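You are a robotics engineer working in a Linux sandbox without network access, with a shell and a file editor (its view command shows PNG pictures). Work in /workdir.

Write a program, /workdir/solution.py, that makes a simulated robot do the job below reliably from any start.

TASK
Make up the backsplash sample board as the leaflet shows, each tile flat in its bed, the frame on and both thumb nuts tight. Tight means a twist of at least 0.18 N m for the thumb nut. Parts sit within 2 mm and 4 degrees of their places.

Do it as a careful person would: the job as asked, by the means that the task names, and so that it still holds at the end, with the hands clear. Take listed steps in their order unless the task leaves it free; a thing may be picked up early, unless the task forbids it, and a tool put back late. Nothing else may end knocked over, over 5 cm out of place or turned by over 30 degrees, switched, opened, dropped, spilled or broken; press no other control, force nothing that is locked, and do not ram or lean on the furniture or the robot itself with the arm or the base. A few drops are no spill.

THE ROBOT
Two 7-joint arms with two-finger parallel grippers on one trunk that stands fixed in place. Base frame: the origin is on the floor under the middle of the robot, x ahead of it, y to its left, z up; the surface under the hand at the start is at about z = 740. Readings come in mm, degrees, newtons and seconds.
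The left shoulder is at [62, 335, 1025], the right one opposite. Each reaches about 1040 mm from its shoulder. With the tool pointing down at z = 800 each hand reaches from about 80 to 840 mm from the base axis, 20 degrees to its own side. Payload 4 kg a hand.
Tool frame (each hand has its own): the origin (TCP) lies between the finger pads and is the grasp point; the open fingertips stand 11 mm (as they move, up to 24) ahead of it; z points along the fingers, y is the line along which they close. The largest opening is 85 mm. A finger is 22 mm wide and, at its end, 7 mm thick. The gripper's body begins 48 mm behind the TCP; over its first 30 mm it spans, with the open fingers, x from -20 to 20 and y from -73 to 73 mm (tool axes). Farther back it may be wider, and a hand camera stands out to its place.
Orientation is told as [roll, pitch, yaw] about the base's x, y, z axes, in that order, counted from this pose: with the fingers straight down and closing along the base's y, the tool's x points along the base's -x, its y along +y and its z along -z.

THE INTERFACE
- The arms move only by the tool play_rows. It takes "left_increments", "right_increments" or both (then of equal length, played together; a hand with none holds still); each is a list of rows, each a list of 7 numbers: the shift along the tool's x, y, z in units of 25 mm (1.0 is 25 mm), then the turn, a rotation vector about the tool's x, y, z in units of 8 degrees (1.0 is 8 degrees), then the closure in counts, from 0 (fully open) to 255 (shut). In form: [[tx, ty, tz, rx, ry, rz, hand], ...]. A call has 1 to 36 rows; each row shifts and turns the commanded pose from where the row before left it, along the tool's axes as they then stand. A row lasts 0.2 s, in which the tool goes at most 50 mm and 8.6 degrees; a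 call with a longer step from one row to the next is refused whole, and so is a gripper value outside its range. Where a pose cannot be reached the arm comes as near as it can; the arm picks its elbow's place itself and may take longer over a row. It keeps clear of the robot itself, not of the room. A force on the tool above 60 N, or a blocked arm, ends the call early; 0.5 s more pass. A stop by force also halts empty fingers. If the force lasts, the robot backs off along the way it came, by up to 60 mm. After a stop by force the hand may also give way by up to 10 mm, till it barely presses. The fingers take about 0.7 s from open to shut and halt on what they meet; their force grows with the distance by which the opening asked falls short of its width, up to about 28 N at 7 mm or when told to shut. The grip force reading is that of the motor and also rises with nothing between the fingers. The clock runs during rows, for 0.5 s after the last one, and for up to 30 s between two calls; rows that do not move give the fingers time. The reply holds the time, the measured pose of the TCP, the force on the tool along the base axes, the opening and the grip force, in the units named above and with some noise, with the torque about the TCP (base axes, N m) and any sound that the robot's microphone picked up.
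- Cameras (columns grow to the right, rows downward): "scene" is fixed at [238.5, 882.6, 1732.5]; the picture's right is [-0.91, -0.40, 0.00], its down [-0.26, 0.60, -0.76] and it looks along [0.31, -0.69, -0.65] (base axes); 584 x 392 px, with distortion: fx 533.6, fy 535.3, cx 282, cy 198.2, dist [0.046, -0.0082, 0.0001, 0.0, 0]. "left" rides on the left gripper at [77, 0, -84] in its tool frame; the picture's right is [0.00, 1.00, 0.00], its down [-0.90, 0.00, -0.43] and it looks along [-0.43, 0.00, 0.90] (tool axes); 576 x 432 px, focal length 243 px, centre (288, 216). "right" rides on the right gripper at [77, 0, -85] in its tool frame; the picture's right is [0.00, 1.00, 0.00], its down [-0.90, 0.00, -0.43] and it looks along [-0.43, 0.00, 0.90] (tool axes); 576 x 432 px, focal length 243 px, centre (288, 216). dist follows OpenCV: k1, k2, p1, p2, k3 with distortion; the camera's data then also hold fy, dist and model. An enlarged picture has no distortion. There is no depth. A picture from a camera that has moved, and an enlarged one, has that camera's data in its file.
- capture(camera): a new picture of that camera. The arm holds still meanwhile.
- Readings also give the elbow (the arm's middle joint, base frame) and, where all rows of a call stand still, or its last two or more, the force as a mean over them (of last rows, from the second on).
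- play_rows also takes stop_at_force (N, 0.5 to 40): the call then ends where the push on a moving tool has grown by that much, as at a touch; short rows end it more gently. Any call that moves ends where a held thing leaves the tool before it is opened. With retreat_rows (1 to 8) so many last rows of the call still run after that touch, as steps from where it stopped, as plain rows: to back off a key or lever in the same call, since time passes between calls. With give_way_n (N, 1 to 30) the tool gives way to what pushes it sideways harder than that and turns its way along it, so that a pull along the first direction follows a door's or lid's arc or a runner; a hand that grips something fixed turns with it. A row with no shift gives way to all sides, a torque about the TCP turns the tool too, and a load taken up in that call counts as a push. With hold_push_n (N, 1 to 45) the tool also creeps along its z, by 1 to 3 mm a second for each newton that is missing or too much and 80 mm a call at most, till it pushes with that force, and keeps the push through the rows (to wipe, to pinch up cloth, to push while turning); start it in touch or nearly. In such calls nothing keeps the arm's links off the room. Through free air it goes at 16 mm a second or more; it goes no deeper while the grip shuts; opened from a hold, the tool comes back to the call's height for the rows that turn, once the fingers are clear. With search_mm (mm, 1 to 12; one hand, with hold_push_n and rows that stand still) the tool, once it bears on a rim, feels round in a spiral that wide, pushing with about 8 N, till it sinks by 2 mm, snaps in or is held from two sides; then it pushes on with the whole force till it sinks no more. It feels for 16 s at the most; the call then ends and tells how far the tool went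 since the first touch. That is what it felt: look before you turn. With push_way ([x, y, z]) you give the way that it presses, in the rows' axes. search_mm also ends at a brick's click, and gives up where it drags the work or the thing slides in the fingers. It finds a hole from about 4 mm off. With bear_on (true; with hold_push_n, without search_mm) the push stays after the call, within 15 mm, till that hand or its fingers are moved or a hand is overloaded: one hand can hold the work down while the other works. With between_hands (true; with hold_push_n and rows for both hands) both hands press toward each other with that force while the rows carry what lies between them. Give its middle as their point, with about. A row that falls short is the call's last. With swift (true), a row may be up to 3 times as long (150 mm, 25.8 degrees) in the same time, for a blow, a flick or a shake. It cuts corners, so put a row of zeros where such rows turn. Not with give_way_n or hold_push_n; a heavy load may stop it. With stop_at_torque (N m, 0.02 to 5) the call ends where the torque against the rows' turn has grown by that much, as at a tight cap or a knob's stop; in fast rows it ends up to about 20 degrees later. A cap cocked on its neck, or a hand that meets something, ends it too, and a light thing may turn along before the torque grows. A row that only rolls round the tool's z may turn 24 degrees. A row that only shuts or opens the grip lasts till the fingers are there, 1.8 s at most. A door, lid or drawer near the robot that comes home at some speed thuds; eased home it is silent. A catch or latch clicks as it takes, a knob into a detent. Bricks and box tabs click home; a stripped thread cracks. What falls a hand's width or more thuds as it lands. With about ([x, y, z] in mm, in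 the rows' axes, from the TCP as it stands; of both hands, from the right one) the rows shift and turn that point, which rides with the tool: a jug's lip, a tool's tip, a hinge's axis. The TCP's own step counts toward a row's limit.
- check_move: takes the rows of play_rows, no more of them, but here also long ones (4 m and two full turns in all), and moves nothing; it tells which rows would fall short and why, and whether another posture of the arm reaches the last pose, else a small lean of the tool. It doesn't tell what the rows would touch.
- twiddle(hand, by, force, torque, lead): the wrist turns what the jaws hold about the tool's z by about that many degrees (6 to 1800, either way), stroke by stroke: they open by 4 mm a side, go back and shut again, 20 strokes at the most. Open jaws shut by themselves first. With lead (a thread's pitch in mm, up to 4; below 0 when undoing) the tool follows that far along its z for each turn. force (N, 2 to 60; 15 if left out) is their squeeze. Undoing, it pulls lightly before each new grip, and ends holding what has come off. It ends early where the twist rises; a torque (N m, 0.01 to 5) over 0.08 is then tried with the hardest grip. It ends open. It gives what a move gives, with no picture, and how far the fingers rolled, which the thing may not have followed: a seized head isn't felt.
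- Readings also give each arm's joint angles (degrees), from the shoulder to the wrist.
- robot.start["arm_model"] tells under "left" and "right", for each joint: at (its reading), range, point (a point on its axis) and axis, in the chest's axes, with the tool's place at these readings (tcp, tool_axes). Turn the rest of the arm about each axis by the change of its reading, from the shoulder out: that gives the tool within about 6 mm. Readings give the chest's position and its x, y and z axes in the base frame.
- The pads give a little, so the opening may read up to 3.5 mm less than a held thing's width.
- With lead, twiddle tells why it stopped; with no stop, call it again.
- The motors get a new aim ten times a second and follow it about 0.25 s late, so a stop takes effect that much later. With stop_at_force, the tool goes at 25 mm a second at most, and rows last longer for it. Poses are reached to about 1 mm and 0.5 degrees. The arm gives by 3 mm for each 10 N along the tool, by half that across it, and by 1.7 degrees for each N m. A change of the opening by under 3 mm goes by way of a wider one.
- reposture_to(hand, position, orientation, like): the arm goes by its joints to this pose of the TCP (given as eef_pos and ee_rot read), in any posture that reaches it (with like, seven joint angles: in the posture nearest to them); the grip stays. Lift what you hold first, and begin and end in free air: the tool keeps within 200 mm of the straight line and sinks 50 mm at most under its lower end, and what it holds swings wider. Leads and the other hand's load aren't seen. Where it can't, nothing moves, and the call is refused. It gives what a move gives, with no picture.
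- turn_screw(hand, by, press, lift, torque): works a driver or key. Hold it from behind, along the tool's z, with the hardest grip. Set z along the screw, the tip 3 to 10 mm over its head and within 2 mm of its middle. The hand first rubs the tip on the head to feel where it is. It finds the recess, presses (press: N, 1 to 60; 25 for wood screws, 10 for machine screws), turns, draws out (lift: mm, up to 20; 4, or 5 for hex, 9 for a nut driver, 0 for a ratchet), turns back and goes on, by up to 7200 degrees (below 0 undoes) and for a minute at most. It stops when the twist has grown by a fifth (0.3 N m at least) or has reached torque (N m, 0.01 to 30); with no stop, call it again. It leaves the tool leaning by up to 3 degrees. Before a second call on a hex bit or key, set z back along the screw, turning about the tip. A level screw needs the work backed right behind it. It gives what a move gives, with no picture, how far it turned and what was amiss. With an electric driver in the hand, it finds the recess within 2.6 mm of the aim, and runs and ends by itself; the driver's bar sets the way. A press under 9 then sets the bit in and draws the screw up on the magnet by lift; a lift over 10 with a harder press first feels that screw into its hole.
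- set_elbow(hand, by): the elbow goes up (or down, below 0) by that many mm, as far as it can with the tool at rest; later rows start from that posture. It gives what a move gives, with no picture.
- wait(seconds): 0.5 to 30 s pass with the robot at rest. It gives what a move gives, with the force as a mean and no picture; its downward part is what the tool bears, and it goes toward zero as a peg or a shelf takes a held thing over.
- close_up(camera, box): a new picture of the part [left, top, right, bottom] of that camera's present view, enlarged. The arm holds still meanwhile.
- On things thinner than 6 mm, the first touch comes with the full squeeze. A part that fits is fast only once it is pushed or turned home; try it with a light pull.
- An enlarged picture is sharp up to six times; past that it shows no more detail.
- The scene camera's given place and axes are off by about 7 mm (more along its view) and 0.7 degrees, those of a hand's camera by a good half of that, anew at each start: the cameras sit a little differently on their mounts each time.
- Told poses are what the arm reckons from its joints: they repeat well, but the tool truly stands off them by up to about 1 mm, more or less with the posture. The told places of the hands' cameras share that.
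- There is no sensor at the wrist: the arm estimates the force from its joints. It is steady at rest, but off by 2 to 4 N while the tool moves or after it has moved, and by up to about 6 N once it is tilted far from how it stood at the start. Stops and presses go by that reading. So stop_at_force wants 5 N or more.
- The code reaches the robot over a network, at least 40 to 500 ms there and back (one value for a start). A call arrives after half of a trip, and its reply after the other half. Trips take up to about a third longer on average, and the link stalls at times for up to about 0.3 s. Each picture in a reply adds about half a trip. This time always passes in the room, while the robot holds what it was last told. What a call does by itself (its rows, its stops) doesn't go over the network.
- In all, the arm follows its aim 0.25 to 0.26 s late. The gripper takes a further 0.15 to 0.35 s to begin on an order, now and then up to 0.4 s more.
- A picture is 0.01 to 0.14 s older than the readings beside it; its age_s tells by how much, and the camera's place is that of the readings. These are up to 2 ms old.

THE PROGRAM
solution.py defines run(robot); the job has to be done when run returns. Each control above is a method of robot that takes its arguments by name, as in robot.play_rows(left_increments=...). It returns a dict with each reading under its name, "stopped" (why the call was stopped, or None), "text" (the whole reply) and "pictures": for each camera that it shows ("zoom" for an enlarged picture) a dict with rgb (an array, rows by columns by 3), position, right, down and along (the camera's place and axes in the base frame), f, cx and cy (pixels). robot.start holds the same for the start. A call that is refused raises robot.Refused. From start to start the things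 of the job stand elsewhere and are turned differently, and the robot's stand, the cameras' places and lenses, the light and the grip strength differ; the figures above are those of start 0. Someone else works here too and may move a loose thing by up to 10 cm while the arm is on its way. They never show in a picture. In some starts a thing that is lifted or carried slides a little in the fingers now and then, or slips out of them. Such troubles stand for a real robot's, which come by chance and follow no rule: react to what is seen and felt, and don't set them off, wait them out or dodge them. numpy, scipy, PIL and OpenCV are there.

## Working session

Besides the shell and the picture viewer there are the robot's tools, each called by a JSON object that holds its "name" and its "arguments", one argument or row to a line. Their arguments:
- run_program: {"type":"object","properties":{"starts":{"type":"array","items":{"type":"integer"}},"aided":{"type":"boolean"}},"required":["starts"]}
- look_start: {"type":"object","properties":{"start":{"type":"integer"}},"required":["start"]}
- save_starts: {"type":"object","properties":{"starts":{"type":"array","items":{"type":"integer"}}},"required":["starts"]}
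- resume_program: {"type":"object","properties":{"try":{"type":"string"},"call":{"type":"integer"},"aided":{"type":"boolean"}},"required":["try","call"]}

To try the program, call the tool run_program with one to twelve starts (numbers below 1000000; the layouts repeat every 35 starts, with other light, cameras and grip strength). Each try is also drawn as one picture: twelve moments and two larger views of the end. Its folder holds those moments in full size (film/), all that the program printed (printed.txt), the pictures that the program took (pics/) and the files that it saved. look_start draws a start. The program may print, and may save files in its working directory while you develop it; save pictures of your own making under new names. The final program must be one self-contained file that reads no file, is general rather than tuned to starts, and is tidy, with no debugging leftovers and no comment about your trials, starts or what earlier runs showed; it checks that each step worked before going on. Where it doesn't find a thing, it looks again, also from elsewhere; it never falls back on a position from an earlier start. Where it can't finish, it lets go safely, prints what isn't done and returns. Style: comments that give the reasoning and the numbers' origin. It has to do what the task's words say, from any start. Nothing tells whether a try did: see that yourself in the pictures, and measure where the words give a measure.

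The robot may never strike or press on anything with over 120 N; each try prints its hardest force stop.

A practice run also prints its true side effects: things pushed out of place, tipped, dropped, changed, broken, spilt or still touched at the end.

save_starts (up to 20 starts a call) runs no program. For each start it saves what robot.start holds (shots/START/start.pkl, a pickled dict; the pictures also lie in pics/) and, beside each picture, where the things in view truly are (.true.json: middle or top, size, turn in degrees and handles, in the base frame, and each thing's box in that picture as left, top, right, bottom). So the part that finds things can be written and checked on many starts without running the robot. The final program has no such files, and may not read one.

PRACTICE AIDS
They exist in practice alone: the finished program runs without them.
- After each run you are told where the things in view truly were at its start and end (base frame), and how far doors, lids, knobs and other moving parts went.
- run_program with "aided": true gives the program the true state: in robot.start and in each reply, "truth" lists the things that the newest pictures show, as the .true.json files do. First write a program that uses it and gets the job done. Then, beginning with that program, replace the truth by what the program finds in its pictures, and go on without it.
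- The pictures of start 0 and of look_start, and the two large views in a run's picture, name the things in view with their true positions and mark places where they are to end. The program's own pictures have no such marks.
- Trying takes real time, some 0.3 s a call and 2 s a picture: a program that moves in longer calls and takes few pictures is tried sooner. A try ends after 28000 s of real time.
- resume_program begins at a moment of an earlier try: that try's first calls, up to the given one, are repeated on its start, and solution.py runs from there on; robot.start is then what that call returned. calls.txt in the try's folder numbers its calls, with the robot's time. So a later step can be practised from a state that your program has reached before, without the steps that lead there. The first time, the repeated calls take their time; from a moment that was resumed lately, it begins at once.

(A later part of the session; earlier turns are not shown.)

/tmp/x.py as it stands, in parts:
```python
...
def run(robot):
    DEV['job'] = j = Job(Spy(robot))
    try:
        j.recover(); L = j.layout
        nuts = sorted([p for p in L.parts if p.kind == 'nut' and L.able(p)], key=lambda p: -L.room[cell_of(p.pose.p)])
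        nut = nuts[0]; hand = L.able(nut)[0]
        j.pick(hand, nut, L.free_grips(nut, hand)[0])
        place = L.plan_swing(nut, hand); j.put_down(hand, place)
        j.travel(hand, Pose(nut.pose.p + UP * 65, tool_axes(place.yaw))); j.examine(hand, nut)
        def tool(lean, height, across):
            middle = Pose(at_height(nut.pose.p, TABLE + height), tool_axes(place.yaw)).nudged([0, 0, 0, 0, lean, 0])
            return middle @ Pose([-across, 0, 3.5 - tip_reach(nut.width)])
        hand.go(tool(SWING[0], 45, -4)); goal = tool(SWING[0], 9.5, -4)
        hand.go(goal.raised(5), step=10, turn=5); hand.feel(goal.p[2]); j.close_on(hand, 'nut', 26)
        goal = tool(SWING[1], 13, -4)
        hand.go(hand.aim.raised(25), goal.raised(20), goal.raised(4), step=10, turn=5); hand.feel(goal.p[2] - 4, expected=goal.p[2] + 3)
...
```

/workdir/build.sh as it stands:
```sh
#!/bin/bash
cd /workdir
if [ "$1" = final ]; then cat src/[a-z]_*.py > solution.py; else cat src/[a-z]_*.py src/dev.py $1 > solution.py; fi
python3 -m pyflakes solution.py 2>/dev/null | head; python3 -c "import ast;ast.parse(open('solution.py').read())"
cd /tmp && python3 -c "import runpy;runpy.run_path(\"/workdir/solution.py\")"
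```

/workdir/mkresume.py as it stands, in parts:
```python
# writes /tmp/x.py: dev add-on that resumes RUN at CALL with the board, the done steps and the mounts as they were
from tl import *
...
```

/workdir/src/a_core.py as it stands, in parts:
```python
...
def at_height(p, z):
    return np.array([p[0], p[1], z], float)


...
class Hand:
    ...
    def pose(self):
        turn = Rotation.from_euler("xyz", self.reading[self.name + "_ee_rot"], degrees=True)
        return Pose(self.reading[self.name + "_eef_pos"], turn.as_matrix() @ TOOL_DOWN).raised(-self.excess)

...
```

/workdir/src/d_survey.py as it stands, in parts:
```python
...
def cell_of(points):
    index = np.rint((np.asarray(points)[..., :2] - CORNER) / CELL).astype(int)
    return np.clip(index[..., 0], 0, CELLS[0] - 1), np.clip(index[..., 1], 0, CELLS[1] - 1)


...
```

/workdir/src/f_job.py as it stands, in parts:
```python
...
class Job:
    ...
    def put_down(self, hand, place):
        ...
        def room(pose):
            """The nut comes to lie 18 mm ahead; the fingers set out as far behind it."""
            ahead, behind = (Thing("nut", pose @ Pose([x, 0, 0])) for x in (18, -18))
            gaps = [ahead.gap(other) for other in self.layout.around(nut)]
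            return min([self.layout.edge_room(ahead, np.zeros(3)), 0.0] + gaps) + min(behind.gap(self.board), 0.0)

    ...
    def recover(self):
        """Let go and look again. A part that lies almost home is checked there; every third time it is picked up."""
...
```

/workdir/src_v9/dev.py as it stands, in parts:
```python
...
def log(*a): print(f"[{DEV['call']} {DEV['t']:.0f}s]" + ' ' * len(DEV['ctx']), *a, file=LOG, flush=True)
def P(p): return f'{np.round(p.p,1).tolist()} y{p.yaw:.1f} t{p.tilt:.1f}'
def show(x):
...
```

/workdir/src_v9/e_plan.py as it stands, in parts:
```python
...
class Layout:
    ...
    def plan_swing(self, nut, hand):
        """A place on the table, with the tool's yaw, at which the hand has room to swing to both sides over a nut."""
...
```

{"name": "run_program", "arguments": {
  "starts": [1,4,9,14,20,27,31,34],
  "aided": true
}}

```text
start 1: the program ran to its end; ended at 115 s after 49 calls; force stops 0; side effects: tb nut1 is still touched; picture: runs/026_start1/film.png
truly, at the start (base frame, mm): sample board middle [665.0, -60.0, 762.0], turned -90.0 degrees; travertine tile middle [919.0, -335.0, 745.0], turned -98.0 degrees; travertine tile middle [633.0, -373.0, 745.0], turned 91.0 degrees; medium slate strip middle [803.0, -511.0, 745.0], turned 140.0 degrees; short glass strip middle [667.0, -280.0, 745.0], turned -138.0 degrees; long glass strip middle [625.0, -490.0, 745.0], turned 57.0 degrees; short marble strip middle [526.0, -511.0, 745.0], turned -119.0 degrees; long glass strip middle [544.0, -343.0, 745.0], turned -45.0 degrees; medium glass strip middle [523.0, -137.0, 745.0], turned 77.0 degrees; travertine tile middle [576.0, -244.0, 745.0], turned -1.0 degrees; travertine tile middle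 [763.0, -400.0, 745.0], turned -73.0 degrees; sample frame middle [654.0, 207.0, 744.0], turned -1.0 degrees; thumb nut middle [541.0, 382.0, 747.0], turned 164.0 degrees; thumb nut middle [727.0, 373.0, 747.0], turned -171.0 degrees; model end wall middle [610.0, -587.0, 780.0], turned 0.0 degrees; model partition middle [610.0, -629.0, 780.0], turned 0.0 degrees
truly, at the end (base frame, mm): sample board middle [665.0, -60.0, 762.0], turned -90.0 degrees; travertine tile middle [919.0, -335.0, 745.0], turned -98.0 degrees; travertine tile middle [633.0, -373.0, 745.0], turned 91.0 degrees; medium slate strip middle [803.0, -511.0, 745.0], turned 140.0 degrees; short glass strip middle [667.0, -280.0, 745.0], turned -138.0 degrees; long glass strip middle [625.0, -490.0, 745.0], turned 57.0 degrees; short marble strip middle [526.0, -511.0, 745.0], turned -119.0 degrees; long glass strip middle [544.0, -343.0, 745.0], turned -45.0 degrees; medium glass strip middle [523.0, -137.0, 745.0], turned 77.0 degrees; travertine tile middle [576.0, -244.0, 745.0], turned -1.0 degrees; travertine tile middle [763.0, -400.0, 745.0], turned -73.0 degrees; sample frame middle [654.0, 207.0, 744.0], turned -1.0 degrees; thumb nut middle [727.0, 373.0, 747.0], turned -171.0 degrees; model end wall middle [610.0, -587.0, 780.0], turned 0.0 degrees; model partition middle [610.0, -629.0, 780.0], turned 0.0 degrees; model window wall middle [685.0, -671.0, 780.0], turned 0.0 degrees
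CRASH .cheapest(np.concatenate(efforts), {}, "to turn the nut over")[0]]
                 ~~~~~~~~~~~~~^^^^^^^^^^^^^^^^^^^^^^^^^^^^^^^^^^^^^^^^^^^^^^^^^^^^^
  File "solution.py", line 1142, in cheapest
    raise Trouble(f"there is no room {what}")
<run_path>.Trouble: there is no room to turn the nut over

start 4: the program ran to its end; ended at 108 s after 44 calls; force stops 0; side effects: tb nut0 is still touched; picture: runs/026_start4/film.png
truly, at the start (base frame, mm): sample board middle [642.0, 43.0, 762.0], turned -84.0 degrees; travertine tile middle [906.0, -239.0, 745.0], turned 68.0 degrees; travertine tile middle [658.0, -352.0, 745.0], turned -96.0 degrees; medium slate strip middle [592.0, -402.0, 745.0], turned -75.0 degrees; short glass strip middle [785.0, -118.0, 745.0], turned -83.0 degrees; long glass strip middle [546.0, -289.0, 745.0], turned -89.0 degrees; short marble strip middle [773.0, -211.0, 745.0], turned 10.0 degrees; long glass strip middle [552.0, -193.0, 745.0], turned 163.0 degrees; medium glass strip middle [804.0, -18.0, 745.0], turned 90.0 degrees; travertine tile middle [683.0, -190.0, 745.0], turned -85.0 degrees; travertine tile middle [757.0, -375.0, 745.0], turned 87.0 degrees; sample frame middle [676.0, 317.0, 744.0], turned 4.0 degrees; thumb nut middle [573.0, 454.0, 747.0], turned 153.0 degrees; thumb nut middle [656.0, 487.0, 747.0], turned -64.0 degrees
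truly, at the end (base frame, mm): sample board middle [642.0, 43.0, 762.0], turned -84.0 degrees; travertine tile middle [906.0, -239.0, 745.0], turned 68.0 degrees; travertine tile middle [658.0, -352.0, 745.0], turned -96.0 degrees; medium slate strip middle [592.0, -402.0, 745.0], turned -75.0 degrees; short glass strip middle [785.0, -118.0, 745.0], turned -83.0 degrees; long glass strip middle [546.0, -289.0, 745.0], turned -89.0 degrees; short marble strip middle [773.0, -211.0, 745.0], turned 10.0 degrees; long glass strip middle [552.0, -193.0, 745.0], turned 163.0 degrees; medium glass strip middle [804.0, -18.0, 745.0], turned 90.0 degrees; travertine tile middle [683.0, -190.0, 745.0], turned -85.0 degrees; travertine tile middle [757.0, -375.0, 745.0], turned 87.0 degrees; sample frame middle [676.0, 317.0, 744.0], turned 4.0 degrees; thumb nut middle [573.0, 454.0, 747.0], turned 153.0 degrees; thumb nut middle [656.0, 487.0, 747.0], turned -64.0 degrees; model partition middle [610.0, -529.0, 780.0], turned 0.0 degrees; model end wall middle [610.0, -487.0, 780.0], turned 0.0 degrees
CRASH .cheapest(np.concatenate(efforts), {}, "to turn the nut over")[0]]
                 ~~~~~~~~~~~~~^^^^^^^^^^^^^^^^^^^^^^^^^^^^^^^^^^^^^^^^^^^^^^^^^^^^^
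  File "solution.py", line 1142, in cheapest
    raise Trouble(f"there is no room {what}")
<run_path>.Trouble: there is no room to turn the nut over

start 9: the program ran to its end; ended at 118 s after 46 calls; force stops 0; side effects: tb nut1 is still touched; picture: runs/026_start9/film.png
truly, at the start (base frame, mm): sample board middle [656.0, 46.0, 762.0], turned -87.0 degrees; travertine tile middle [663.0, -171.0, 745.0], turned -83.0 degrees; travertine tile middle [673.0, -350.0, 745.0], turned 0.0 degrees; medium slate strip middle [602.0, -409.0, 745.0], turned 13.0 degrees; short glass strip middle [855.0, -241.0, 745.0], turned -161.0 degrees; long glass strip middle [543.0, -345.0, 745.0], turned 167.0 degrees; short marble strip middle [529.0, -415.0, 745.0], turned 162.0 degrees; long glass strip middle [594.0, -251.0, 745.0], turned -91.0 degrees; medium glass strip middle [531.0, -173.0, 745.0], turned 86.0 degrees; travertine tile middle [783.0, -150.0, 745.0], turned 14.0 degrees; travertine tile middle [787.0, -361.0, 745.0], turned -117.0 degrees; sample frame middle [670.0, 312.0, 744.0], turned 1.0 degrees; thumb nut middle [555.0, 445.0, 747.0], turned 146.0 degrees; thumb nut middle [718.0, 446.0, 747.0], turned 68.0 degrees; model end wall middle [610.0, -487.0, 780.0], turned 0.0 degrees; model partition middle [610.0, -529.0, 780.0], turned 0.0 degrees
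truly, at the end (base frame, mm): sample board middle [656.0, 46.0, 762.0], turned -87.0 degrees; travertine tile middle [663.0, -171.0, 745.0], turned -83.0 degrees; travertine tile middle [673.0, -350.0, 745.0], turned 0.0 degrees; medium slate strip middle [602.0, -409.0, 745.0], turned 13.0 degrees; long glass strip middle [543.0, -345.0, 745.0], turned 167.0 degrees; short marble strip middle [529.0, -415.0, 745.0], turned 162.0 degrees; long glass strip middle [594.0, -251.0, 745.0], turned -91.0 degrees; medium glass strip middle [531.0, -173.0, 745.0], turned 86.0 degrees; travertine tile middle [783.0, -150.0, 745.0], turned 14.0 degrees; travertine tile middle [787.0, -361.0, 745.0], turned -117.0 degrees; sample frame middle [670.0, 312.0, 744.0], turned 1.0 degrees; thumb nut middle [718.0, 445.0, 747.0], turned 71.0 degrees; model partition middle [610.0, -529.0, 780.0], turned 0.0 degrees; model end wall middle [610.0, -487.0, 780.0], turned 0.0 degrees; model window wall middle [685.0, -571.0, 780.0], turned 0.0 degrees; model door wall middle [685.0, -613.0, 780.0], turned 0.0 degrees
CRASH .cheapest(np.concatenate(efforts), {}, "to turn the nut over")[0]]
                 ~~~~~~~~~~~~~^^^^^^^^^^^^^^^^^^^^^^^^^^^^^^^^^^^^^^^^^^^^^^^^^^^^^
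  File "solution.py", line 1142, in cheapest
    raise Trouble(f"there is no room {what}")
<run_path>.Trouble: there is no room to turn the nut over

start 14: the program ran to its end; ended at 114 s after 46 calls; force stops 0; side effects: tb nut1 is still touched; picture: runs/026_start14/film.png
truly, at the start (base frame, mm): sample board middle [646.0, 34.0, 762.0], turned -174.0 degrees; travertine tile middle [663.0, -152.0, 745.0], turned -101.0 degrees; travertine tile middle [592.0, -312.0, 745.0], turned 3.0 degrees; medium slate strip middle [682.0, -396.0, 745.0], turned 72.0 degrees; short glass strip middle [610.0, -406.0, 745.0], turned 98.0 degrees; long glass strip middle [534.0, -389.0, 745.0], turned 155.0 degrees; short marble strip middle [747.0, -316.0, 745.0], turned -119.0 degrees; long glass strip middle [591.0, -176.0, 745.0], turned -93.0 degrees; medium glass strip middle [534.0, -178.0, 745.0], turned -72.0 degrees; travertine tile middle [796.0, -156.0, 745.0], turned -81.0 degrees; travertine tile middle [854.0, -350.0, 745.0], turned -83.0 degrees; sample frame middle [698.0, 292.0, 744.0], turned -10.0 degrees; thumb nut middle [699.0, 459.0, 747.0], turned 148.0 degrees; thumb nut middle [624.0, 456.0, 747.0], turned -53.0 degrees; model end wall middle [610.0, -487.0, 780.0], turned 0.0 degrees; model partition middle [610.0, -529.0, 780.0], turned 0.0 degrees
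truly, at the end (base frame, mm): sample board middle [646.0, 34.0, 762.0], turned -174.0 degrees; travertine tile middle [663.0, -152.0, 745.0], turned -101.0 degrees; travertine tile middle [592.0, -312.0, 745.0], turned 3.0 degrees; medium slate strip middle [682.0, -396.0, 745.0], turned 72.0 degrees; short glass strip middle [610.0, -406.0, 745.0], turned 98.0 degrees; long glass strip middle [534.0, -389.0, 745.0], turned 155.0 degrees; short marble strip middle [747.0, -316.0, 745.0], turned -119.0 degrees; long glass strip middle [591.0, -176.0, 745.0], turned -93.0 degrees; medium glass strip middle [534.0, -178.0, 745.0], turned -72.0 degrees; travertine tile middle [796.0, -156.0, 745.0], turned -81.0 degrees; travertine tile middle [854.0, -350.0, 745.0], turned -83.0 degrees; sample frame middle [698.0, 292.0, 744.0], turned -10.0 degrees; thumb nut middle [699.0, 459.0, 747.0], turned 148.0 degrees; thumb nut middle [512.0, 390.0, 747.0], turned -53.0 degrees; model partition middle [610.0, -529.0, 780.0], turned 0.0 degrees; model end wall middle [610.0, -487.0, 780.0], turned 0.0 degrees
CRASH     trace(Hand, 'feel', lambda r, h, lowest, *a: DEV['ctx'][-1] in ('put_frame', 'put_nut', 'slide', 'pull_board', 'transfer', 'turn_over', 'skim') and log('feel', r, round(h.pose.p[2] - lowest, 1)))
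                                                 ~~~~~~~~~~^^^^
IndexError: list index out of range

start 20: the program ran to its end; ended at 106 s after 45 calls; force stops 0; side effects: tb nut0 is still touched; picture: runs/026_start20/film.png
truly, at the start (base frame, mm): sample board middle [685.0, 119.0, 762.0], turned -90.0 degrees; travertine tile middle [894.0, -102.0, 745.0], turned -141.0 degrees; travertine tile middle [665.0, -225.0, 745.0], turned -92.0 degrees; medium slate strip middle [588.0, -291.0, 745.0], turned 43.0 degrees; short glass strip middle [532.0, 100.0, 745.0], turned -166.0 degrees; long glass strip middle [538.0, -174.0, 745.0], turned -87.0 degrees; short marble strip middle [526.0, -289.0, 745.0], turned 99.0 degrees; long glass strip middle [654.0, -99.0, 745.0], turned -144.0 degrees; medium glass strip middle [531.0, 5.0, 745.0], turned 41.0 degrees; travertine tile middle [758.0, -122.0, 745.0], turned -106.0 degrees; travertine tile middle [882.0, -282.0, 745.0], turned 138.0 degrees; sample frame middle [645.0, 423.0, 744.0], turned 1.0 degrees; thumb nut middle [534.0, 248.0, 747.0], turned 140.0 degrees; thumb nut middle [545.0, 570.0, 747.0], turned -163.0 degrees; model end wall middle [610.0, -387.0, 780.0], turned 0.0 degrees; model partition middle [610.0, -429.0, 780.0], turned 0.0 degrees
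truly, at the end (base frame, mm): sample board middle [685.0, 119.0, 762.0], turned -90.0 degrees; travertine tile middle [894.0, -102.0, 745.0], turned -141.0 degrees; travertine tile middle [665.0, -225.0, 745.0], turned -92.0 degrees; medium slate strip middle [588.0, -291.0, 745.0], turned 43.0 degrees; short glass strip middle [532.0, 100.0, 745.0], turned -166.0 degrees; long glass strip middle [538.0, -174.0, 745.0], turned -87.0 degrees; short marble strip middle [526.0, -289.0, 745.0], turned 99.0 degrees; long glass strip middle [654.0, -99.0, 745.0], turned -144.0 degrees; medium glass strip middle [531.0, 5.0, 745.0], turned 41.0 degrees; travertine tile middle [758.0, -122.0, 745.0], turned -106.0 degrees; travertine tile middle [882.0, -282.0, 745.0], turned 138.0 degrees; sample frame middle [645.0, 423.0, 744.0], turned 1.0 degrees; thumb nut middle [534.0, 248.0, 747.0], turned 143.0 degrees; thumb nut middle [545.0, 570.0, 747.0], turned -163.0 degrees; model partition middle [610.0, -429.0, 780.0], turned 0.0 degrees; model end wall middle [610.0, -387.0, 780.0], turned 0.0 degrees
CRASH .cheapest(np.concatenate(efforts), {}, "to turn the nut over")[0]]
                 ~~~~~~~~~~~~~^^^^^^^^^^^^^^^^^^^^^^^^^^^^^^^^^^^^^^^^^^^^^^^^^^^^^
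  File "solution.py", line 1142, in cheapest
    raise Trouble(f"there is no room {what}")
<run_path>.Trouble: there is no room to turn the nut over

start 27: the program ran to its end; ended at 110 s after 48 calls; force stops 0; side effects: tb nut0 is still touched; picture: runs/026_start27/film.png
truly, at the start (base frame, mm): sample board middle [670.0, 138.0, 762.0], turned 175.0 degrees; travertine tile middle [661.0, -77.0, 745.0], turned -75.0 degrees; travertine tile middle [849.0, -123.0, 745.0], turned 108.0 degrees; medium slate strip middle [538.0, -26.0, 745.0], turned -71.0 degrees; short glass strip middle [839.0, -29.0, 745.0], turned -132.0 degrees; long glass strip middle [528.0, -136.0, 745.0], turned -97.0 degrees; short marble strip middle [637.0, -255.0, 745.0], turned -125.0 degrees; long glass strip middle [584.0, -148.0, 745.0], turned -103.0 degrees; medium glass strip middle [593.0, -37.0, 745.0], turned -92.0 degrees; travertine tile middle [745.0, -94.0, 745.0], turned -98.0 degrees; travertine tile middle [723.0, -277.0, 745.0], turned -106.0 degrees; sample frame middle [670.0, 412.0, 744.0], turned 1.0 degrees; thumb nut middle [683.0, 282.0, 747.0], turned -147.0 degrees; thumb nut middle [577.0, 550.0, 747.0], turned -11.0 degrees; model end wall middle [610.0, -387.0, 780.0], turned 0.0 degrees; model partition middle [610.0, -429.0, 780.0], turned 0.0 degrees
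truly, at the end (base frame, mm): sample board middle [670.0, 138.0, 762.0], turned 175.0 degrees; travertine tile middle [661.0, -77.0, 745.0], turned -75.0 degrees; travertine tile middle [849.0, -123.0, 745.0], turned 108.0 degrees; medium slate strip middle [538.0, -26.0, 745.0], turned -71.0 degrees; short glass strip middle [839.0, -29.0, 745.0], turned -132.0 degrees; long glass strip middle [528.0, -136.0, 745.0], turned -97.0 degrees; short marble strip middle [637.0, -255.0, 745.0], turned -125.0 degrees; long glass strip middle [584.0, -148.0, 745.0], turned -103.0 degrees; medium glass strip middle [593.0, -37.0, 745.0], turned -92.0 degrees; travertine tile middle [745.0, -94.0, 745.0], turned -98.0 degrees; travertine tile middle [723.0, -277.0, 745.0], turned -106.0 degrees; sample frame middle [670.0, 412.0, 744.0], turned 1.0 degrees; thumb nut middle [683.0, 282.0, 747.0], turned -146.0 degrees; thumb nut middle [577.0, 550.0, 747.0], turned -11.0 degrees; model partition middle [610.0, -429.0, 780.0], turned 0.0 degrees; model end wall middle [610.0, -387.0, 780.0], turned 0.0 degrees
CRASH .cheapest(np.concatenate(efforts), {}, "to turn the nut over")[0]]
                 ~~~~~~~~~~~~~^^^^^^^^^^^^^^^^^^^^^^^^^^^^^^^^^^^^^^^^^^^^^^^^^^^^^
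  File "solution.py", line 1142, in cheapest
    raise Trouble(f"there is no room {what}")
<run_path>.Trouble: there is no room to turn the nut over

start 31: the program ran to its end; ended at 117 s after 54 calls; force stops 0; side effects: tb nut0 is still touched; picture: runs/026_start31/film.png
truly, at the start (base frame, mm): sample board middle [722.0, 126.0, 762.0], turned -87.0 degrees; travertine tile middle [676.0, -93.0, 745.0], turned -85.0 degrees; travertine tile middle [645.0, -272.0, 745.0], turned -82.0 degrees; medium slate strip middle [588.0, -56.0, 745.0], turned -11.0 degrees; short glass strip middle [571.0, 192.0, 745.0], turned 37.0 degrees; long glass strip middle [532.0, -172.0, 745.0], turned -80.0 degrees; short marble strip middle [574.0, -304.0, 745.0], turned 173.0 degrees; long glass strip middle [613.0, -186.0, 745.0], turned -2.0 degrees; medium glass strip middle [527.0, 59.0, 745.0], turned 147.0 degrees; travertine tile middle [776.0, -110.0, 745.0], turned -145.0 degrees; travertine tile middle [862.0, -253.0, 745.0], turned -22.0 degrees; sample frame middle [776.0, 426.0, 744.0], turned 3.0 degrees; thumb nut middle [528.0, 246.0, 747.0], turned -176.0 degrees; thumb nut middle [803.0, 578.0, 747.0], turned 160.0 degrees; model end wall middle [610.0, -387.0, 780.0], turned 0.0 degrees; model partition middle [610.0, -429.0, 780.0], turned 0.0 degrees
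truly, at the end (base frame, mm): sample board middle [722.0, 126.0, 762.0], turned -87.0 degrees; travertine tile middle [676.0, -93.0, 745.0], turned -85.0 degrees; travertine tile middle [645.0, -272.0, 745.0], turned -82.0 degrees; medium slate strip middle [588.0, -56.0, 745.0], turned -11.0 degrees; short glass strip middle [571.0, 192.0, 745.0], turned 37.0 degrees; long glass strip middle [532.0, -172.0, 745.0], turned -80.0 degrees; short marble strip middle [574.0, -304.0, 745.0], turned 173.0 degrees; long glass strip middle [613.0, -186.0, 745.0], turned -2.0 degrees; medium glass strip middle [527.0, 59.0, 745.0], turned 147.0 degrees; travertine tile middle [776.0, -110.0, 745.0], turned -145.0 degrees; travertine tile middle [862.0, -253.0, 745.0], turned -22.0 degrees; sample frame middle [776.0, 426.0, 744.0], turned 3.0 degrees; thumb nut middle [549.0, 360.0, 747.0], turned -177.0 degrees; thumb nut middle [803.0, 578.0, 747.0], turned 160.0 degrees; model partition middle [610.0, -429.0, 780.0], turned 0.0 degrees; model end wall middle [610.0, -387.0, 780.0], turned 0.0 degrees
CRASH     trace(Hand, 'feel', lambda r, h, lowest, *a: DEV['ctx'][-1] in ('put_frame', 'put_nut', 'slide', 'pull_board', 'transfer', 'turn_over', 'skim') and log('feel', r, round(h.pose.p[2] - lowest, 1)))
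                                                 ~~~~~~~~~~^^^^
IndexError: list index out of range

start 34: the program ran to its end; ended at 120 s after 45 calls; force stops 0; side effects: tb nut0 is still touched; picture: runs/026_start34/film.png
truly, at the start (base frame, mm): sample board middle [740.0, -160.0, 762.0], turned -84.0 degrees; travertine tile middle [837.0, -606.0, 745.0], turned 179.0 degrees; travertine tile middle [709.0, -515.0, 745.0], turned -101.0 degrees; medium slate strip middle [599.0, -541.0, 745.0], turned 17.0 degrees; short glass strip middle [591.0, -257.0, 745.0], turned 7.0 degrees; long glass strip middle [587.0, -453.0, 745.0], turned -85.0 degrees; short marble strip middle [607.0, -606.0, 745.0], turned 53.0 degrees; long glass strip middle [700.0, -393.0, 745.0], turned -57.0 degrees; medium glass strip middle [581.0, -137.0, 745.0], turned 0.0 degrees; travertine tile middle [879.0, -410.0, 745.0], turned 10.0 degrees; travertine tile middle [867.0, -517.0, 745.0], turned 11.0 degrees; sample frame middle [721.0, 124.0, 744.0], turned 7.0 degrees; thumb nut middle [766.0, 275.0, 747.0], turned 162.0 degrees; thumb nut middle [605.0, 277.0, 747.0], turned 164.0 degrees; model end wall middle [660.0, -687.0, 780.0], turned 0.0 degrees; model partition middle [660.0, -729.0, 780.0], turned 0.0 degrees
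truly, at the end (base frame, mm): sample board middle [740.0, -160.0, 762.0], turned -84.0 degrees; travertine tile middle [837.0, -606.0, 745.0], turned 179.0 degrees; travertine tile middle [709.0, -515.0, 745.0], turned -101.0 degrees; medium slate strip middle [599.0, -541.0, 745.0], turned 17.0 degrees; short glass strip middle [591.0, -257.0, 745.0], turned 7.0 degrees; long glass strip middle [587.0, -453.0, 745.0], turned -85.0 degrees; short marble strip middle [607.0, -606.0, 745.0], turned 53.0 degrees; long glass strip middle [700.0, -393.0, 745.0], turned -57.0 degrees; medium glass strip middle [581.0, -137.0, 745.0], turned 0.0 degrees; travertine tile middle [879.0, -410.0, 745.0], turned 10.0 degrees; travertine tile middle [867.0, -517.0, 745.0], turned 11.0 degrees; sample frame middle [721.0, 124.0, 744.0], turned 7.0 degrees; thumb nut middle [766.0, 275.0, 747.0], turned 162.0 degrees; thumb nut middle [605.0, 277.0, 747.0], turned 164.0 degrees; model end wall middle [660.0, -687.0, 780.0], turned 0.0 degrees; model partition middle [660.0, -729.0, 780.0], turned 0.0 degrees
CRASH .cheapest(np.concatenate(efforts), {}, "to turn the nut over")[0]]
                 ~~~~~~~~~~~~~^^^^^^^^^^^^^^^^^^^^^^^^^^^^^^^^^^^^^^^^^^^^^^^^^^^^^
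  File "solution.py", line 1142, in cheapest
    raise Trouble(f"there is no room {what}")
<run_path>.Trouble: there is no room to turn the nut over
```

```bash
cd /workdir; python - <<'EOF'
s=open('/tmp/x.py').read()
s=s.replace("j.recover(); L = j.layout","DEV['ctx'].append('test'); j.recover(); L = j.layout")
s=s.replace("place = L.plan_swing(nut, hand); j.put_down(hand, place)","""L.spots = lambda *a: [(None, np.array([at_height(nut.pose.p + [dx, dy, 0], 0) for dx in (0,) for dy in (0, 8)]))]; L.around = lambda t: [L.board]
        place = L.plan_swing(nut, hand); del L.spots, L.around; j.put_down(hand, place)""")
s=s.replace("key=lambda p: -L.room[cell_of(p.pose.p)])","key=lambda p: -p.pose.p[1] + abs(p.pose.p[0] - 600))")
s+='''
_ls = locate_standing
def locate_standing(v):
    r = _ls(v); log('standing', show(v), r and P(r)); return r
'''
open('/tmp/x.py','w').write(s)
EOF
./build.sh /tmp/x.py
```

```text
(no output)
```

{"name": "run_program", "arguments": {
  "starts": [4,9,14,20,27,1],
  "aided": true
}}

```text
start 4: the program ran to its end; ended at 405 s after 186 calls; force stops 0; side effects: none; picture: runs/027_start4/film.png
truly, at the start (base frame, mm): sample board middle [642.0, 43.0, 762.0], turned -84.0 degrees; travertine tile middle [906.0, -239.0, 745.0], turned 68.0 degrees; travertine tile middle [658.0, -352.0, 745.0], turned -96.0 degrees; medium slate strip middle [592.0, -402.0, 745.0], turned -75.0 degrees; short glass strip middle [785.0, -118.0, 745.0], turned -83.0 degrees; long glass strip middle [546.0, -289.0, 745.0], turned -89.0 degrees; short marble strip middle [773.0, -211.0, 745.0], turned 10.0 degrees; long glass strip middle [552.0, -193.0, 745.0], turned 163.0 degrees; medium glass strip middle [804.0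, -18.0, 745.0], turned 90.0 degrees; travertine tile middle [683.0, -190.0, 745.0], turned -85.0 degrees; travertine tile middle [757.0, -375.0, 745.0], turned 87.0 degrees; sample frame middle [676.0, 317.0, 744.0], turned 4.0 degrees; thumb nut middle [573.0, 454.0, 747.0], turned 153.0 degrees; thumb nut middle [656.0, 487.0, 747.0], turned -64.0 degrees
truly, at the end (base frame, mm): sample board middle [642.0, 43.0, 762.0], turned -84.0 degrees; travertine tile middle [906.0, -239.0, 745.0], turned 68.0 degrees; travertine tile middle [658.0, -352.0, 745.0], turned -96.0 degrees; medium slate strip middle [592.0, -402.0, 745.0], turned -75.0 degrees; short glass strip middle [785.0, -118.0, 745.0], turned -83.0 degrees; long glass strip middle [546.0, -289.0, 745.0], turned -89.0 degrees; short marble strip middle [773.0, -211.0, 745.0], turned 10.0 degrees; long glass strip middle [552.0, -193.0, 745.0], turned 163.0 degrees; medium glass strip middle [804.0, -18.0, 745.0], turned 90.0 degrees; travertine tile middle [683.0, -190.0, 745.0], turned -85.0 degrees; travertine tile middle [757.0, -375.0, 745.0], turned 87.0 degrees; sample frame middle [676.0, 317.0, 744.0], turned 4.0 degrees; thumb nut middle [573.0, 454.0, 747.0], turned 153.0 degrees; thumb nut middle [654.0, 486.0, 752.0], turned 36.0 degrees; model partition middle [610.0, -529.0, 780.0], turned 0.0 degrees; model end wall middle [610.0, -487.0, 780.0], turned 0.0 degrees
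the nut is not where it was seen
the nut is not where it was seen
the nut is not where it was seen
got 3 False

start 9: the program ran to its end; ended at 337 s after 142 calls; force stops 0; side effects: none; picture: runs/027_start9/film.png
truly, at the start (base frame, mm): sample board middle [656.0, 46.0, 762.0], turned -87.0 degrees; travertine tile middle [663.0, -171.0, 745.0], turned -83.0 degrees; travertine tile middle [673.0, -350.0, 745.0], turned 0.0 degrees; medium slate strip middle [602.0, -409.0, 745.0], turned 13.0 degrees; short glass strip middle [855.0, -241.0, 745.0], turned -161.0 degrees; long glass strip middle [543.0, -345.0, 745.0], turned 167.0 degrees; short marble strip middle [529.0, -415.0, 745.0], turned 162.0 degrees; long glass strip middle [594.0, -251.0, 745.0], turned -91.0 degrees; medium glass strip middle [531.0, -173.0, 745.0], turned 86.0 degrees; travertine tile middle [783.0, -150.0, 745.0], turned 14.0 degrees; travertine tile middle [787.0, -361.0, 745.0], turned -117.0 degrees; sample frame middle [670.0, 312.0, 744.0], turned 1.0 degrees; thumb nut middle [555.0, 445.0, 747.0], turned 146.0 degrees; thumb nut middle [718.0, 446.0, 747.0], turned 68.0 degrees; model end wall middle [610.0, -487.0, 780.0], turned 0.0 degrees; model partition middle [610.0, -529.0, 780.0], turned 0.0 degrees
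truly, at the end (base frame, mm): sample board middle [656.0, 46.0, 762.0], turned -87.0 degrees; travertine tile middle [663.0, -171.0, 745.0], turned -83.0 degrees; travertine tile middle [673.0, -350.0, 745.0], turned 0.0 degrees; medium slate strip middle [602.0, -409.0, 745.0], turned 13.0 degrees; long glass strip middle [543.0, -345.0, 745.0], turned 167.0 degrees; short marble strip middle [529.0, -415.0, 745.0], turned 162.0 degrees; long glass strip middle [594.0, -251.0, 745.0], turned -91.0 degrees; medium glass strip middle [531.0, -173.0, 745.0], turned 86.0 degrees; travertine tile middle [783.0, -150.0, 745.0], turned 14.0 degrees; travertine tile middle [787.0, -361.0, 745.0], turned -117.0 degrees; sample frame middle [670.0, 312.0, 744.0], turned 1.0 degrees; thumb nut middle [570.0, 445.0, 747.0], turned -55.0 degrees; model partition middle [610.0, -529.0, 780.0], turned 0.0 degrees; model end wall middle [610.0, -487.0, 780.0], turned 0.0 degrees; model window wall middle [685.0, -571.0, 780.0], turned 0.0 degrees; model door wall middle [685.0, -613.0, 780.0], turned 0.0 degrees
the nut stood on its rim
got 1 True

start 14: the program ran to its end; ended at 453 s after 202 calls; force stops 0; side effects: none; picture: runs/027_start14/film.png
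truly, at the start (base frame, mm): sample board middle [646.0, 34.0, 762.0], turned -174.0 degrees; travertine tile middle [663.0, -152.0, 745.0], turned -101.0 degrees; travertine tile middle [592.0, -312.0, 745.0], turned 3.0 degrees; medium slate strip middle [682.0, -396.0, 745.0], turned 72.0 degrees; short glass strip middle [610.0, -406.0, 745.0], turned 98.0 degrees; long glass strip middle [534.0, -389.0, 745.0], turned 155.0 degrees; short marble strip middle [747.0, -316.0, 745.0], turned -119.0 degrees; long glass strip middle [591.0, -176.0, 745.0], turned -93.0 degrees; medium glass strip middle [534.0, -178.0, 745.0], turned -72.0 degrees; travertine tile middle [796.0, -156.0, 745.0], turned -81.0 degrees; travertine tile middle [854.0, -350.0, 745.0], turned -83.0 degrees; sample frame middle [698.0, 292.0, 744.0], turned -10.0 degrees; thumb nut middle [699.0, 459.0, 747.0], turned 148.0 degrees; thumb nut middle [624.0, 456.0, 747.0], turned -53.0 degrees; model end wall middle [610.0, -487.0, 780.0], turned 0.0 degrees; model partition middle [610.0, -529.0, 780.0], turned 0.0 degrees
truly, at the end (base frame, mm): sample board middle [646.0, 34.0, 762.0], turned -174.0 degrees; travertine tile middle [663.0, -152.0, 745.0], turned -101.0 degrees; travertine tile middle [592.0, -312.0, 745.0], turned 3.0 degrees; medium slate strip middle [682.0, -396.0, 745.0], turned 72.0 degrees; short glass strip middle [610.0, -406.0, 745.0], turned 98.0 degrees; short marble strip middle [747.0, -316.0, 745.0], turned -119.0 degrees; long glass strip middle [591.0, -176.0, 745.0], turned -93.0 degrees; medium glass strip middle [534.0, -178.0, 745.0], turned -72.0 degrees; travertine tile middle [796.0, -156.0, 745.0], turned -81.0 degrees; travertine tile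 middle [854.0, -350.0, 745.0], turned -83.0 degrees; sample frame middle [698.0, 292.0, 744.0], turned -10.0 degrees; thumb nut middle [701.0, 460.0, 747.0], turned 152.0 degrees; thumb nut middle [681.0, 441.0, 752.0], turned 79.0 degrees; model door wall middle [685.0, -613.0, 780.0], turned 0.0 degrees; model window wall middle [685.0, -571.0, 780.0], turned 0.0 degrees; model partition middle [610.0, -529.0, 780.0], turned 0.0 degrees
the nut stood on its rim
the nut stood on its rim
the nut stood on its rim
CRASH Traceback (most recent call last):
  File "solution.py", line 2269, in run
    j.pick(hand, nut, L.free_grips(nut, hand)[0]); log('GOT upturned', nut.upturned); print('got', k, nut.upturned); break
                      ~~~~~~~~~~~~~~~~~~~~~~~^^^
IndexError: list index out of range

start 20: the program ran to its end; ended at 392 s after 188 calls; force stops 0; side effects: none; picture: runs/027_start20/film.png
truly, at the start (base frame, mm): sample board middle [685.0, 119.0, 762.0], turned -90.0 degrees; travertine tile middle [894.0, -102.0, 745.0], turned -141.0 degrees; travertine tile middle [665.0, -225.0, 745.0], turned -92.0 degrees; medium slate strip middle [588.0, -291.0, 745.0], turned 43.0 degrees; short glass strip middle [532.0, 100.0, 745.0], turned -166.0 degrees; long glass strip middle [538.0, -174.0, 745.0], turned -87.0 degrees; short marble strip middle [526.0, -289.0, 745.0], turned 99.0 degrees; long glass strip middle [654.0, -99.0, 745.0], turned -144.0 degrees; medium glass strip middle [531.0, 5.0, 745.0], turned 41.0 degrees; travertine tile middle [758.0, -122.0, 745.0], turned -106.0 degrees; travertine tile middle [882.0, -282.0, 745.0], turned 138.0 degrees; sample frame middle [645.0, 423.0, 744.0], turned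 1.0 degrees; thumb nut middle [534.0, 248.0, 747.0], turned 140.0 degrees; thumb nut middle [545.0, 570.0, 747.0], turned -163.0 degrees; model end wall middle [610.0, -387.0, 780.0], turned 0.0 degrees; model partition middle [610.0, -429.0, 780.0], turned 0.0 degrees
truly, at the end (base frame, mm): sample board middle [685.0, 119.0, 762.0], turned -90.0 degrees; travertine tile middle [894.0, -102.0, 745.0], turned -141.0 degrees; travertine tile middle [665.0, -225.0, 745.0], turned -92.0 degrees; medium slate strip middle [588.0, -291.0, 745.0], turned 43.0 degrees; short glass strip middle [532.0, 100.0, 745.0], turned -166.0 degrees; long glass strip middle [538.0, -174.0, 745.0], turned -87.0 degrees; short marble strip middle [526.0, -289.0, 745.0], turned 99.0 degrees; long glass strip middle [654.0, -99.0, 745.0], turned -144.0 degrees; medium glass strip middle [531.0, 5.0, 745.0], turned 41.0 degrees; travertine tile middle [882.0, -282.0, 745.0], turned 138.0 degrees; sample frame middle [645.0, 423.0, 744.0], turned 1.0 degrees; thumb nut middle [536.0, 248.0, 747.0], turned 144.0 degrees; thumb nut middle [547.0, 570.0, 752.0], turned 137.0 degrees; model partition middle [610.0, -429.0, 780.0], turned 0.0 degrees; model end wall middle [610.0, -387.0, 780.0], turned 0.0 degrees; model door wall middle [685.0, -513.0, 780.0], turned 0.0 degrees
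the nut is not where it was seen
the nut is not where it was seen
the nut is not where it was seen
got 3 False

start 27: the program ran to its end; ended at 110 s after 49 calls; force stops 0; side effects: tb nut1 is still touched; picture: runs/027_start27/film.png
truly, at the start (base frame, mm): sample board middle [670.0, 138.0, 762.0], turned 175.0 degrees; travertine tile middle [661.0, -77.0, 745.0], turned -75.0 degrees; travertine tile middle [849.0, -123.0, 745.0], turned 108.0 degrees; medium slate strip middle [538.0, -26.0, 745.0], turned -71.0 degrees; short glass strip middle [839.0, -29.0, 745.0], turned -132.0 degrees; long glass strip middle [528.0, -136.0, 745.0], turned -97.0 degrees; short marble strip middle [637.0, -255.0, 745.0], turned -125.0 degrees; long glass strip middle [584.0, -148.0, 745.0], turned -103.0 degrees; medium glass strip middle [593.0, -37.0, 745.0], turned -92.0 degrees; travertine tile middle [745.0, -94.0, 745.0], turned -98.0 degrees; travertine tile middle [723.0, -277.0, 745.0], turned -106.0 degrees; sample frame middle [670.0, 412.0, 744.0], turned 1.0 degrees; thumb nut middle [683.0, 282.0, 747.0], turned -147.0 degrees; thumb nut middle [577.0, 550.0, 747.0], turned -11.0 degrees; model end wall middle [610.0, -387.0, 780.0], turned 0.0 degrees; model partition middle [610.0, -429.0, 780.0], turned 0.0 degrees
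truly, at the end (base frame, mm): sample board middle [670.0, 138.0, 762.0], turned 175.0 degrees; travertine tile middle [661.0, -77.0, 745.0], turned -75.0 degrees; travertine tile middle [849.0, -123.0, 745.0], turned 108.0 degrees; medium slate strip middle [538.0, -26.0, 745.0], turned -71.0 degrees; short glass strip middle [839.0, -29.0, 745.0], turned -132.0 degrees; long glass strip middle [528.0, -136.0, 745.0], turned -97.0 degrees; short marble strip middle [637.0, -255.0, 745.0], turned -125.0 degrees; long glass strip middle [584.0, -148.0, 745.0], turned -103.0 degrees; medium glass strip middle [593.0, -37.0, 745.0], turned -92.0 degrees; travertine tile middle [745.0, -94.0, 745.0], turned -98.0 degrees; travertine tile middle [723.0, -277.0, 745.0], turned -106.0 degrees; sample frame middle [670.0, 412.0, 744.0], turned 1.0 degrees; thumb nut middle [683.0, 282.0, 747.0], turned -147.0 degrees; thumb nut middle [579.0, 547.0, 753.0], turned -6.0 degrees; model partition middle [610.0, -429.0, 780.0], turned 0.0 degrees; model end wall middle [610.0, -387.0, 780.0], turned 0.0 degrees
CRASH tion.py", line 1614, in lower
    self.check_grip(hand, hand.load.kind, hand.load.width)
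    ~~~~~~~~~~~~~~~^^^^^^^^^^^^^^^^^^^^^^^^^^^^^^^^^^^^^^^
  File "solution.py", line 1505, in check_grip
    raise Trouble(f"the {kind} is not in the fingers")
<run_path>.Trouble: the nut is not in the fingers

start 1: the program ran to its end; ended at 310 s after 140 calls; force stops 0; side effects: none; picture: runs/027_start1/film.png
truly, at the start (base frame, mm): sample board middle [665.0, -60.0, 762.0], turned -90.0 degrees; travertine tile middle [919.0, -335.0, 745.0], turned -98.0 degrees; travertine tile middle [633.0, -373.0, 745.0], turned 91.0 degrees; medium slate strip middle [803.0, -511.0, 745.0], turned 140.0 degrees; short glass strip middle [667.0, -280.0, 745.0], turned -138.0 degrees; long glass strip middle [625.0, -490.0, 745.0], turned 57.0 degrees; short marble strip middle [526.0, -511.0, 745.0], turned -119.0 degrees; long glass strip middle [544.0, -343.0, 745.0], turned -45.0 degrees; medium glass strip middle [523.0, -137.0, 745.0], turned 77.0 degrees; travertine tile middle [576.0, -244.0, 745.0], turned -1.0 degrees; travertine tile middle [763.0, -400.0, 745.0], turned -73.0 degrees; sample frame middle [654.0, 207.0, 744.0], turned -1.0 degrees; thumb nut middle [541.0, 382.0, 747.0], turned 164.0 degrees; thumb nut middle [727.0, 373.0, 747.0], turned -171.0 degrees; model end wall middle [610.0, -587.0, 780.0], turned 0.0 degrees; model partition middle [610.0, -629.0, 780.0], turned 0.0 degrees
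truly, at the end (base frame, mm): sample board middle [665.0, -60.0, 762.0], turned -90.0 degrees; travertine tile middle [919.0, -335.0, 745.0], turned -98.0 degrees; travertine tile middle [633.0, -373.0, 745.0], turned 91.0 degrees; medium slate strip middle [803.0, -511.0, 745.0], turned 140.0 degrees; short glass strip middle [667.0, -280.0, 745.0], turned -138.0 degrees; long glass strip middle [625.0, -490.0, 745.0], turned 57.0 degrees; short marble strip middle [526.0, -511.0, 745.0], turned -119.0 degrees; long glass strip middle [544.0, -343.0, 745.0], turned -45.0 degrees; medium glass strip middle [523.0, -137.0, 745.0], turned 77.0 degrees; travertine tile middle [576.0, -244.0, 745.0], turned -1.0 degrees; travertine tile middle [763.0, -400.0, 745.0], turned -73.0 degrees; sample frame middle [654.0, 207.0, 744.0], turned -1.0 degrees; thumb nut middle [560.0, 385.0, 747.0], turned 94.0 degrees; thumb nut middle [727.0, 373.0, 747.0], turned -171.0 degrees; model end wall middle [610.0, -587.0, 780.0], turned 0.0 degrees; model partition middle [610.0, -629.0, 780.0], turned 0.0 degrees
the nut stood on its rim
got 1 False
```

```bash
cd /workdir && ls && wc -l src/*.py && diff -rq src src_v9; for s in 1 4 9 14 20 27; do echo "== $s"; grep -E "standing|tip_over|TRUTH" runs/027_start$s/log.txt | cut -c1-260 | head -20; done
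```

```text
ba0.py
ba1.py
build.sh
cands.pkl
ed.py
exp1.py
exp2.py
exp3.py
final_v9.py
lay.py
lib0.py
m2.py
m3.py
mkresume.py
mont.py
mounts11.pkl
pics
q0.pkl
runs
sheet.py
shots
solution.py
src
src_old
src_v1
src_v2
src_v3
src_v4
src_v5
src_v6
src_v7
src_v8
src_v9
start0
sv.py
t1.py
t10.py
t11.py
t12.py
t13.py
t14.py
t15.py
t16.py
t17.py
t18.py
t19.py
t2.py
t20.py
t21.py
t22.py
t23.py
t24.py
t25.py
t26.py
t27.py
t28.py
t29.py
t3.py
t30.py
t31.py
t32.py
t33.py
t34.py
t35.py
t36.py
t37.py
t38.py
t39.py
t4.py
t40.py
t41.py
t5.py
t6.py
t7.py
t8.py
t9.py
tab.py
tl.py
   326 src/a_core.py
   221 src/b_model.py
   185 src/c_edges.py
   277 src/d_survey.py
   100 src/dev.py
   248 src/e_plan.py
   883 src/f_job.py
  2240 total
Files src/a_core.py and src_v9/a_core.py differ
Files src/b_model.py and src_v9/b_model.py differ
Files src/d_survey.py and src_v9/d_survey.py differ
Files src/f_job.py and src_v9/f_job.py differ
== 1
[93 216s]    standing v21 [540.0, 383.8, 740.0] y0.0 t0.0
[93 216s]    > tip_over left nut@[540, 384, 740]/0
[99 230s]  TRUTH [([561.0, 386.0, 747.0], 94.0, 0), ([727.0, 373.0, 747.0], -171.0, 0)]
== 4
[95 216s]    standing v21 None
[96 216s]  TRUTH [([573.0, 454.0, 747.0], 153.0, 0), ([654.0, 486.0, 752.0], 36.0, 90)]
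[121 273s]    standing v31 None
[122 273s]  TRUTH [([573.0, 454.0, 747.0], 153.0, 0), ([654.0, 486.0, 752.0], 36.0, 90)]
[147 329s]    standing v41 None
[148 329s]  TRUTH [([573.0, 454.0, 747.0], 153.0, 0), ([654.0, 486.0, 752.0], 36.0, 90)]
== 9
[97 231s]    standing v21 [557.0, 445.2, 740.0] y174.0 t0.0
[97 231s]    > tip_over left nut@[557, 445, 740]/174
[102 245s]  TRUTH [([569.0, 445.0, 747.0], -55.0, 180), ([718.0, 446.0, 747.0], 68.0, 0)]
== 14
[96 223s]    standing v21 [625.1, 452.6, 740.0] y168.0 t0.0
[96 223s]    > tip_over left nut@[625, 453, 740]/168
[101 238s]  TRUTH [([699.0, 459.0, 747.0], 148.0, 0), ([645.0, 449.0, 752.0], 82.0, 90)]
[131 305s]    standing v34 [646.7, 448.7, 740.0] y168.0 t0.0
[131 305s]    > tip_over left nut@[647, 449, 740]/168
[136 318s]  TRUTH [([699.0, 459.0, 747.0], 148.0, 0), ([663.0, 446.0, 752.0], 78.0, 90)]
[171 391s]    standing v50 [665.1, 445.4, 740.0] y168.0 t0.0
[171 391s]    > tip_over left nut@[665, 445, 740]/168
[176 404s]  TRUTH [([701.0, 460.0, 747.0], 152.0, 0), ([681.0, 441.0, 752.0], 79.0, 90)]
== 20
[94 208s]    standing v21 None
[95 208s]  TRUTH [([534.0, 248.0, 747.0], 140.0, 0), ([547.0, 570.0, 752.0], 137.0, 90)]
[120 263s]    standing v31 None
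[121 263s]  TRUTH [([534.0, 248.0, 747.0], 140.0, 0), ([547.0, 570.0, 752.0], 137.0, 90)]
[148 318s]    standing v41 None
[149 318s]  TRUTH [([534.0, 248.0, 747.0], 140.0, 0), ([547.0, 570.0, 752.0], 137.0, 90)]
== 27
```

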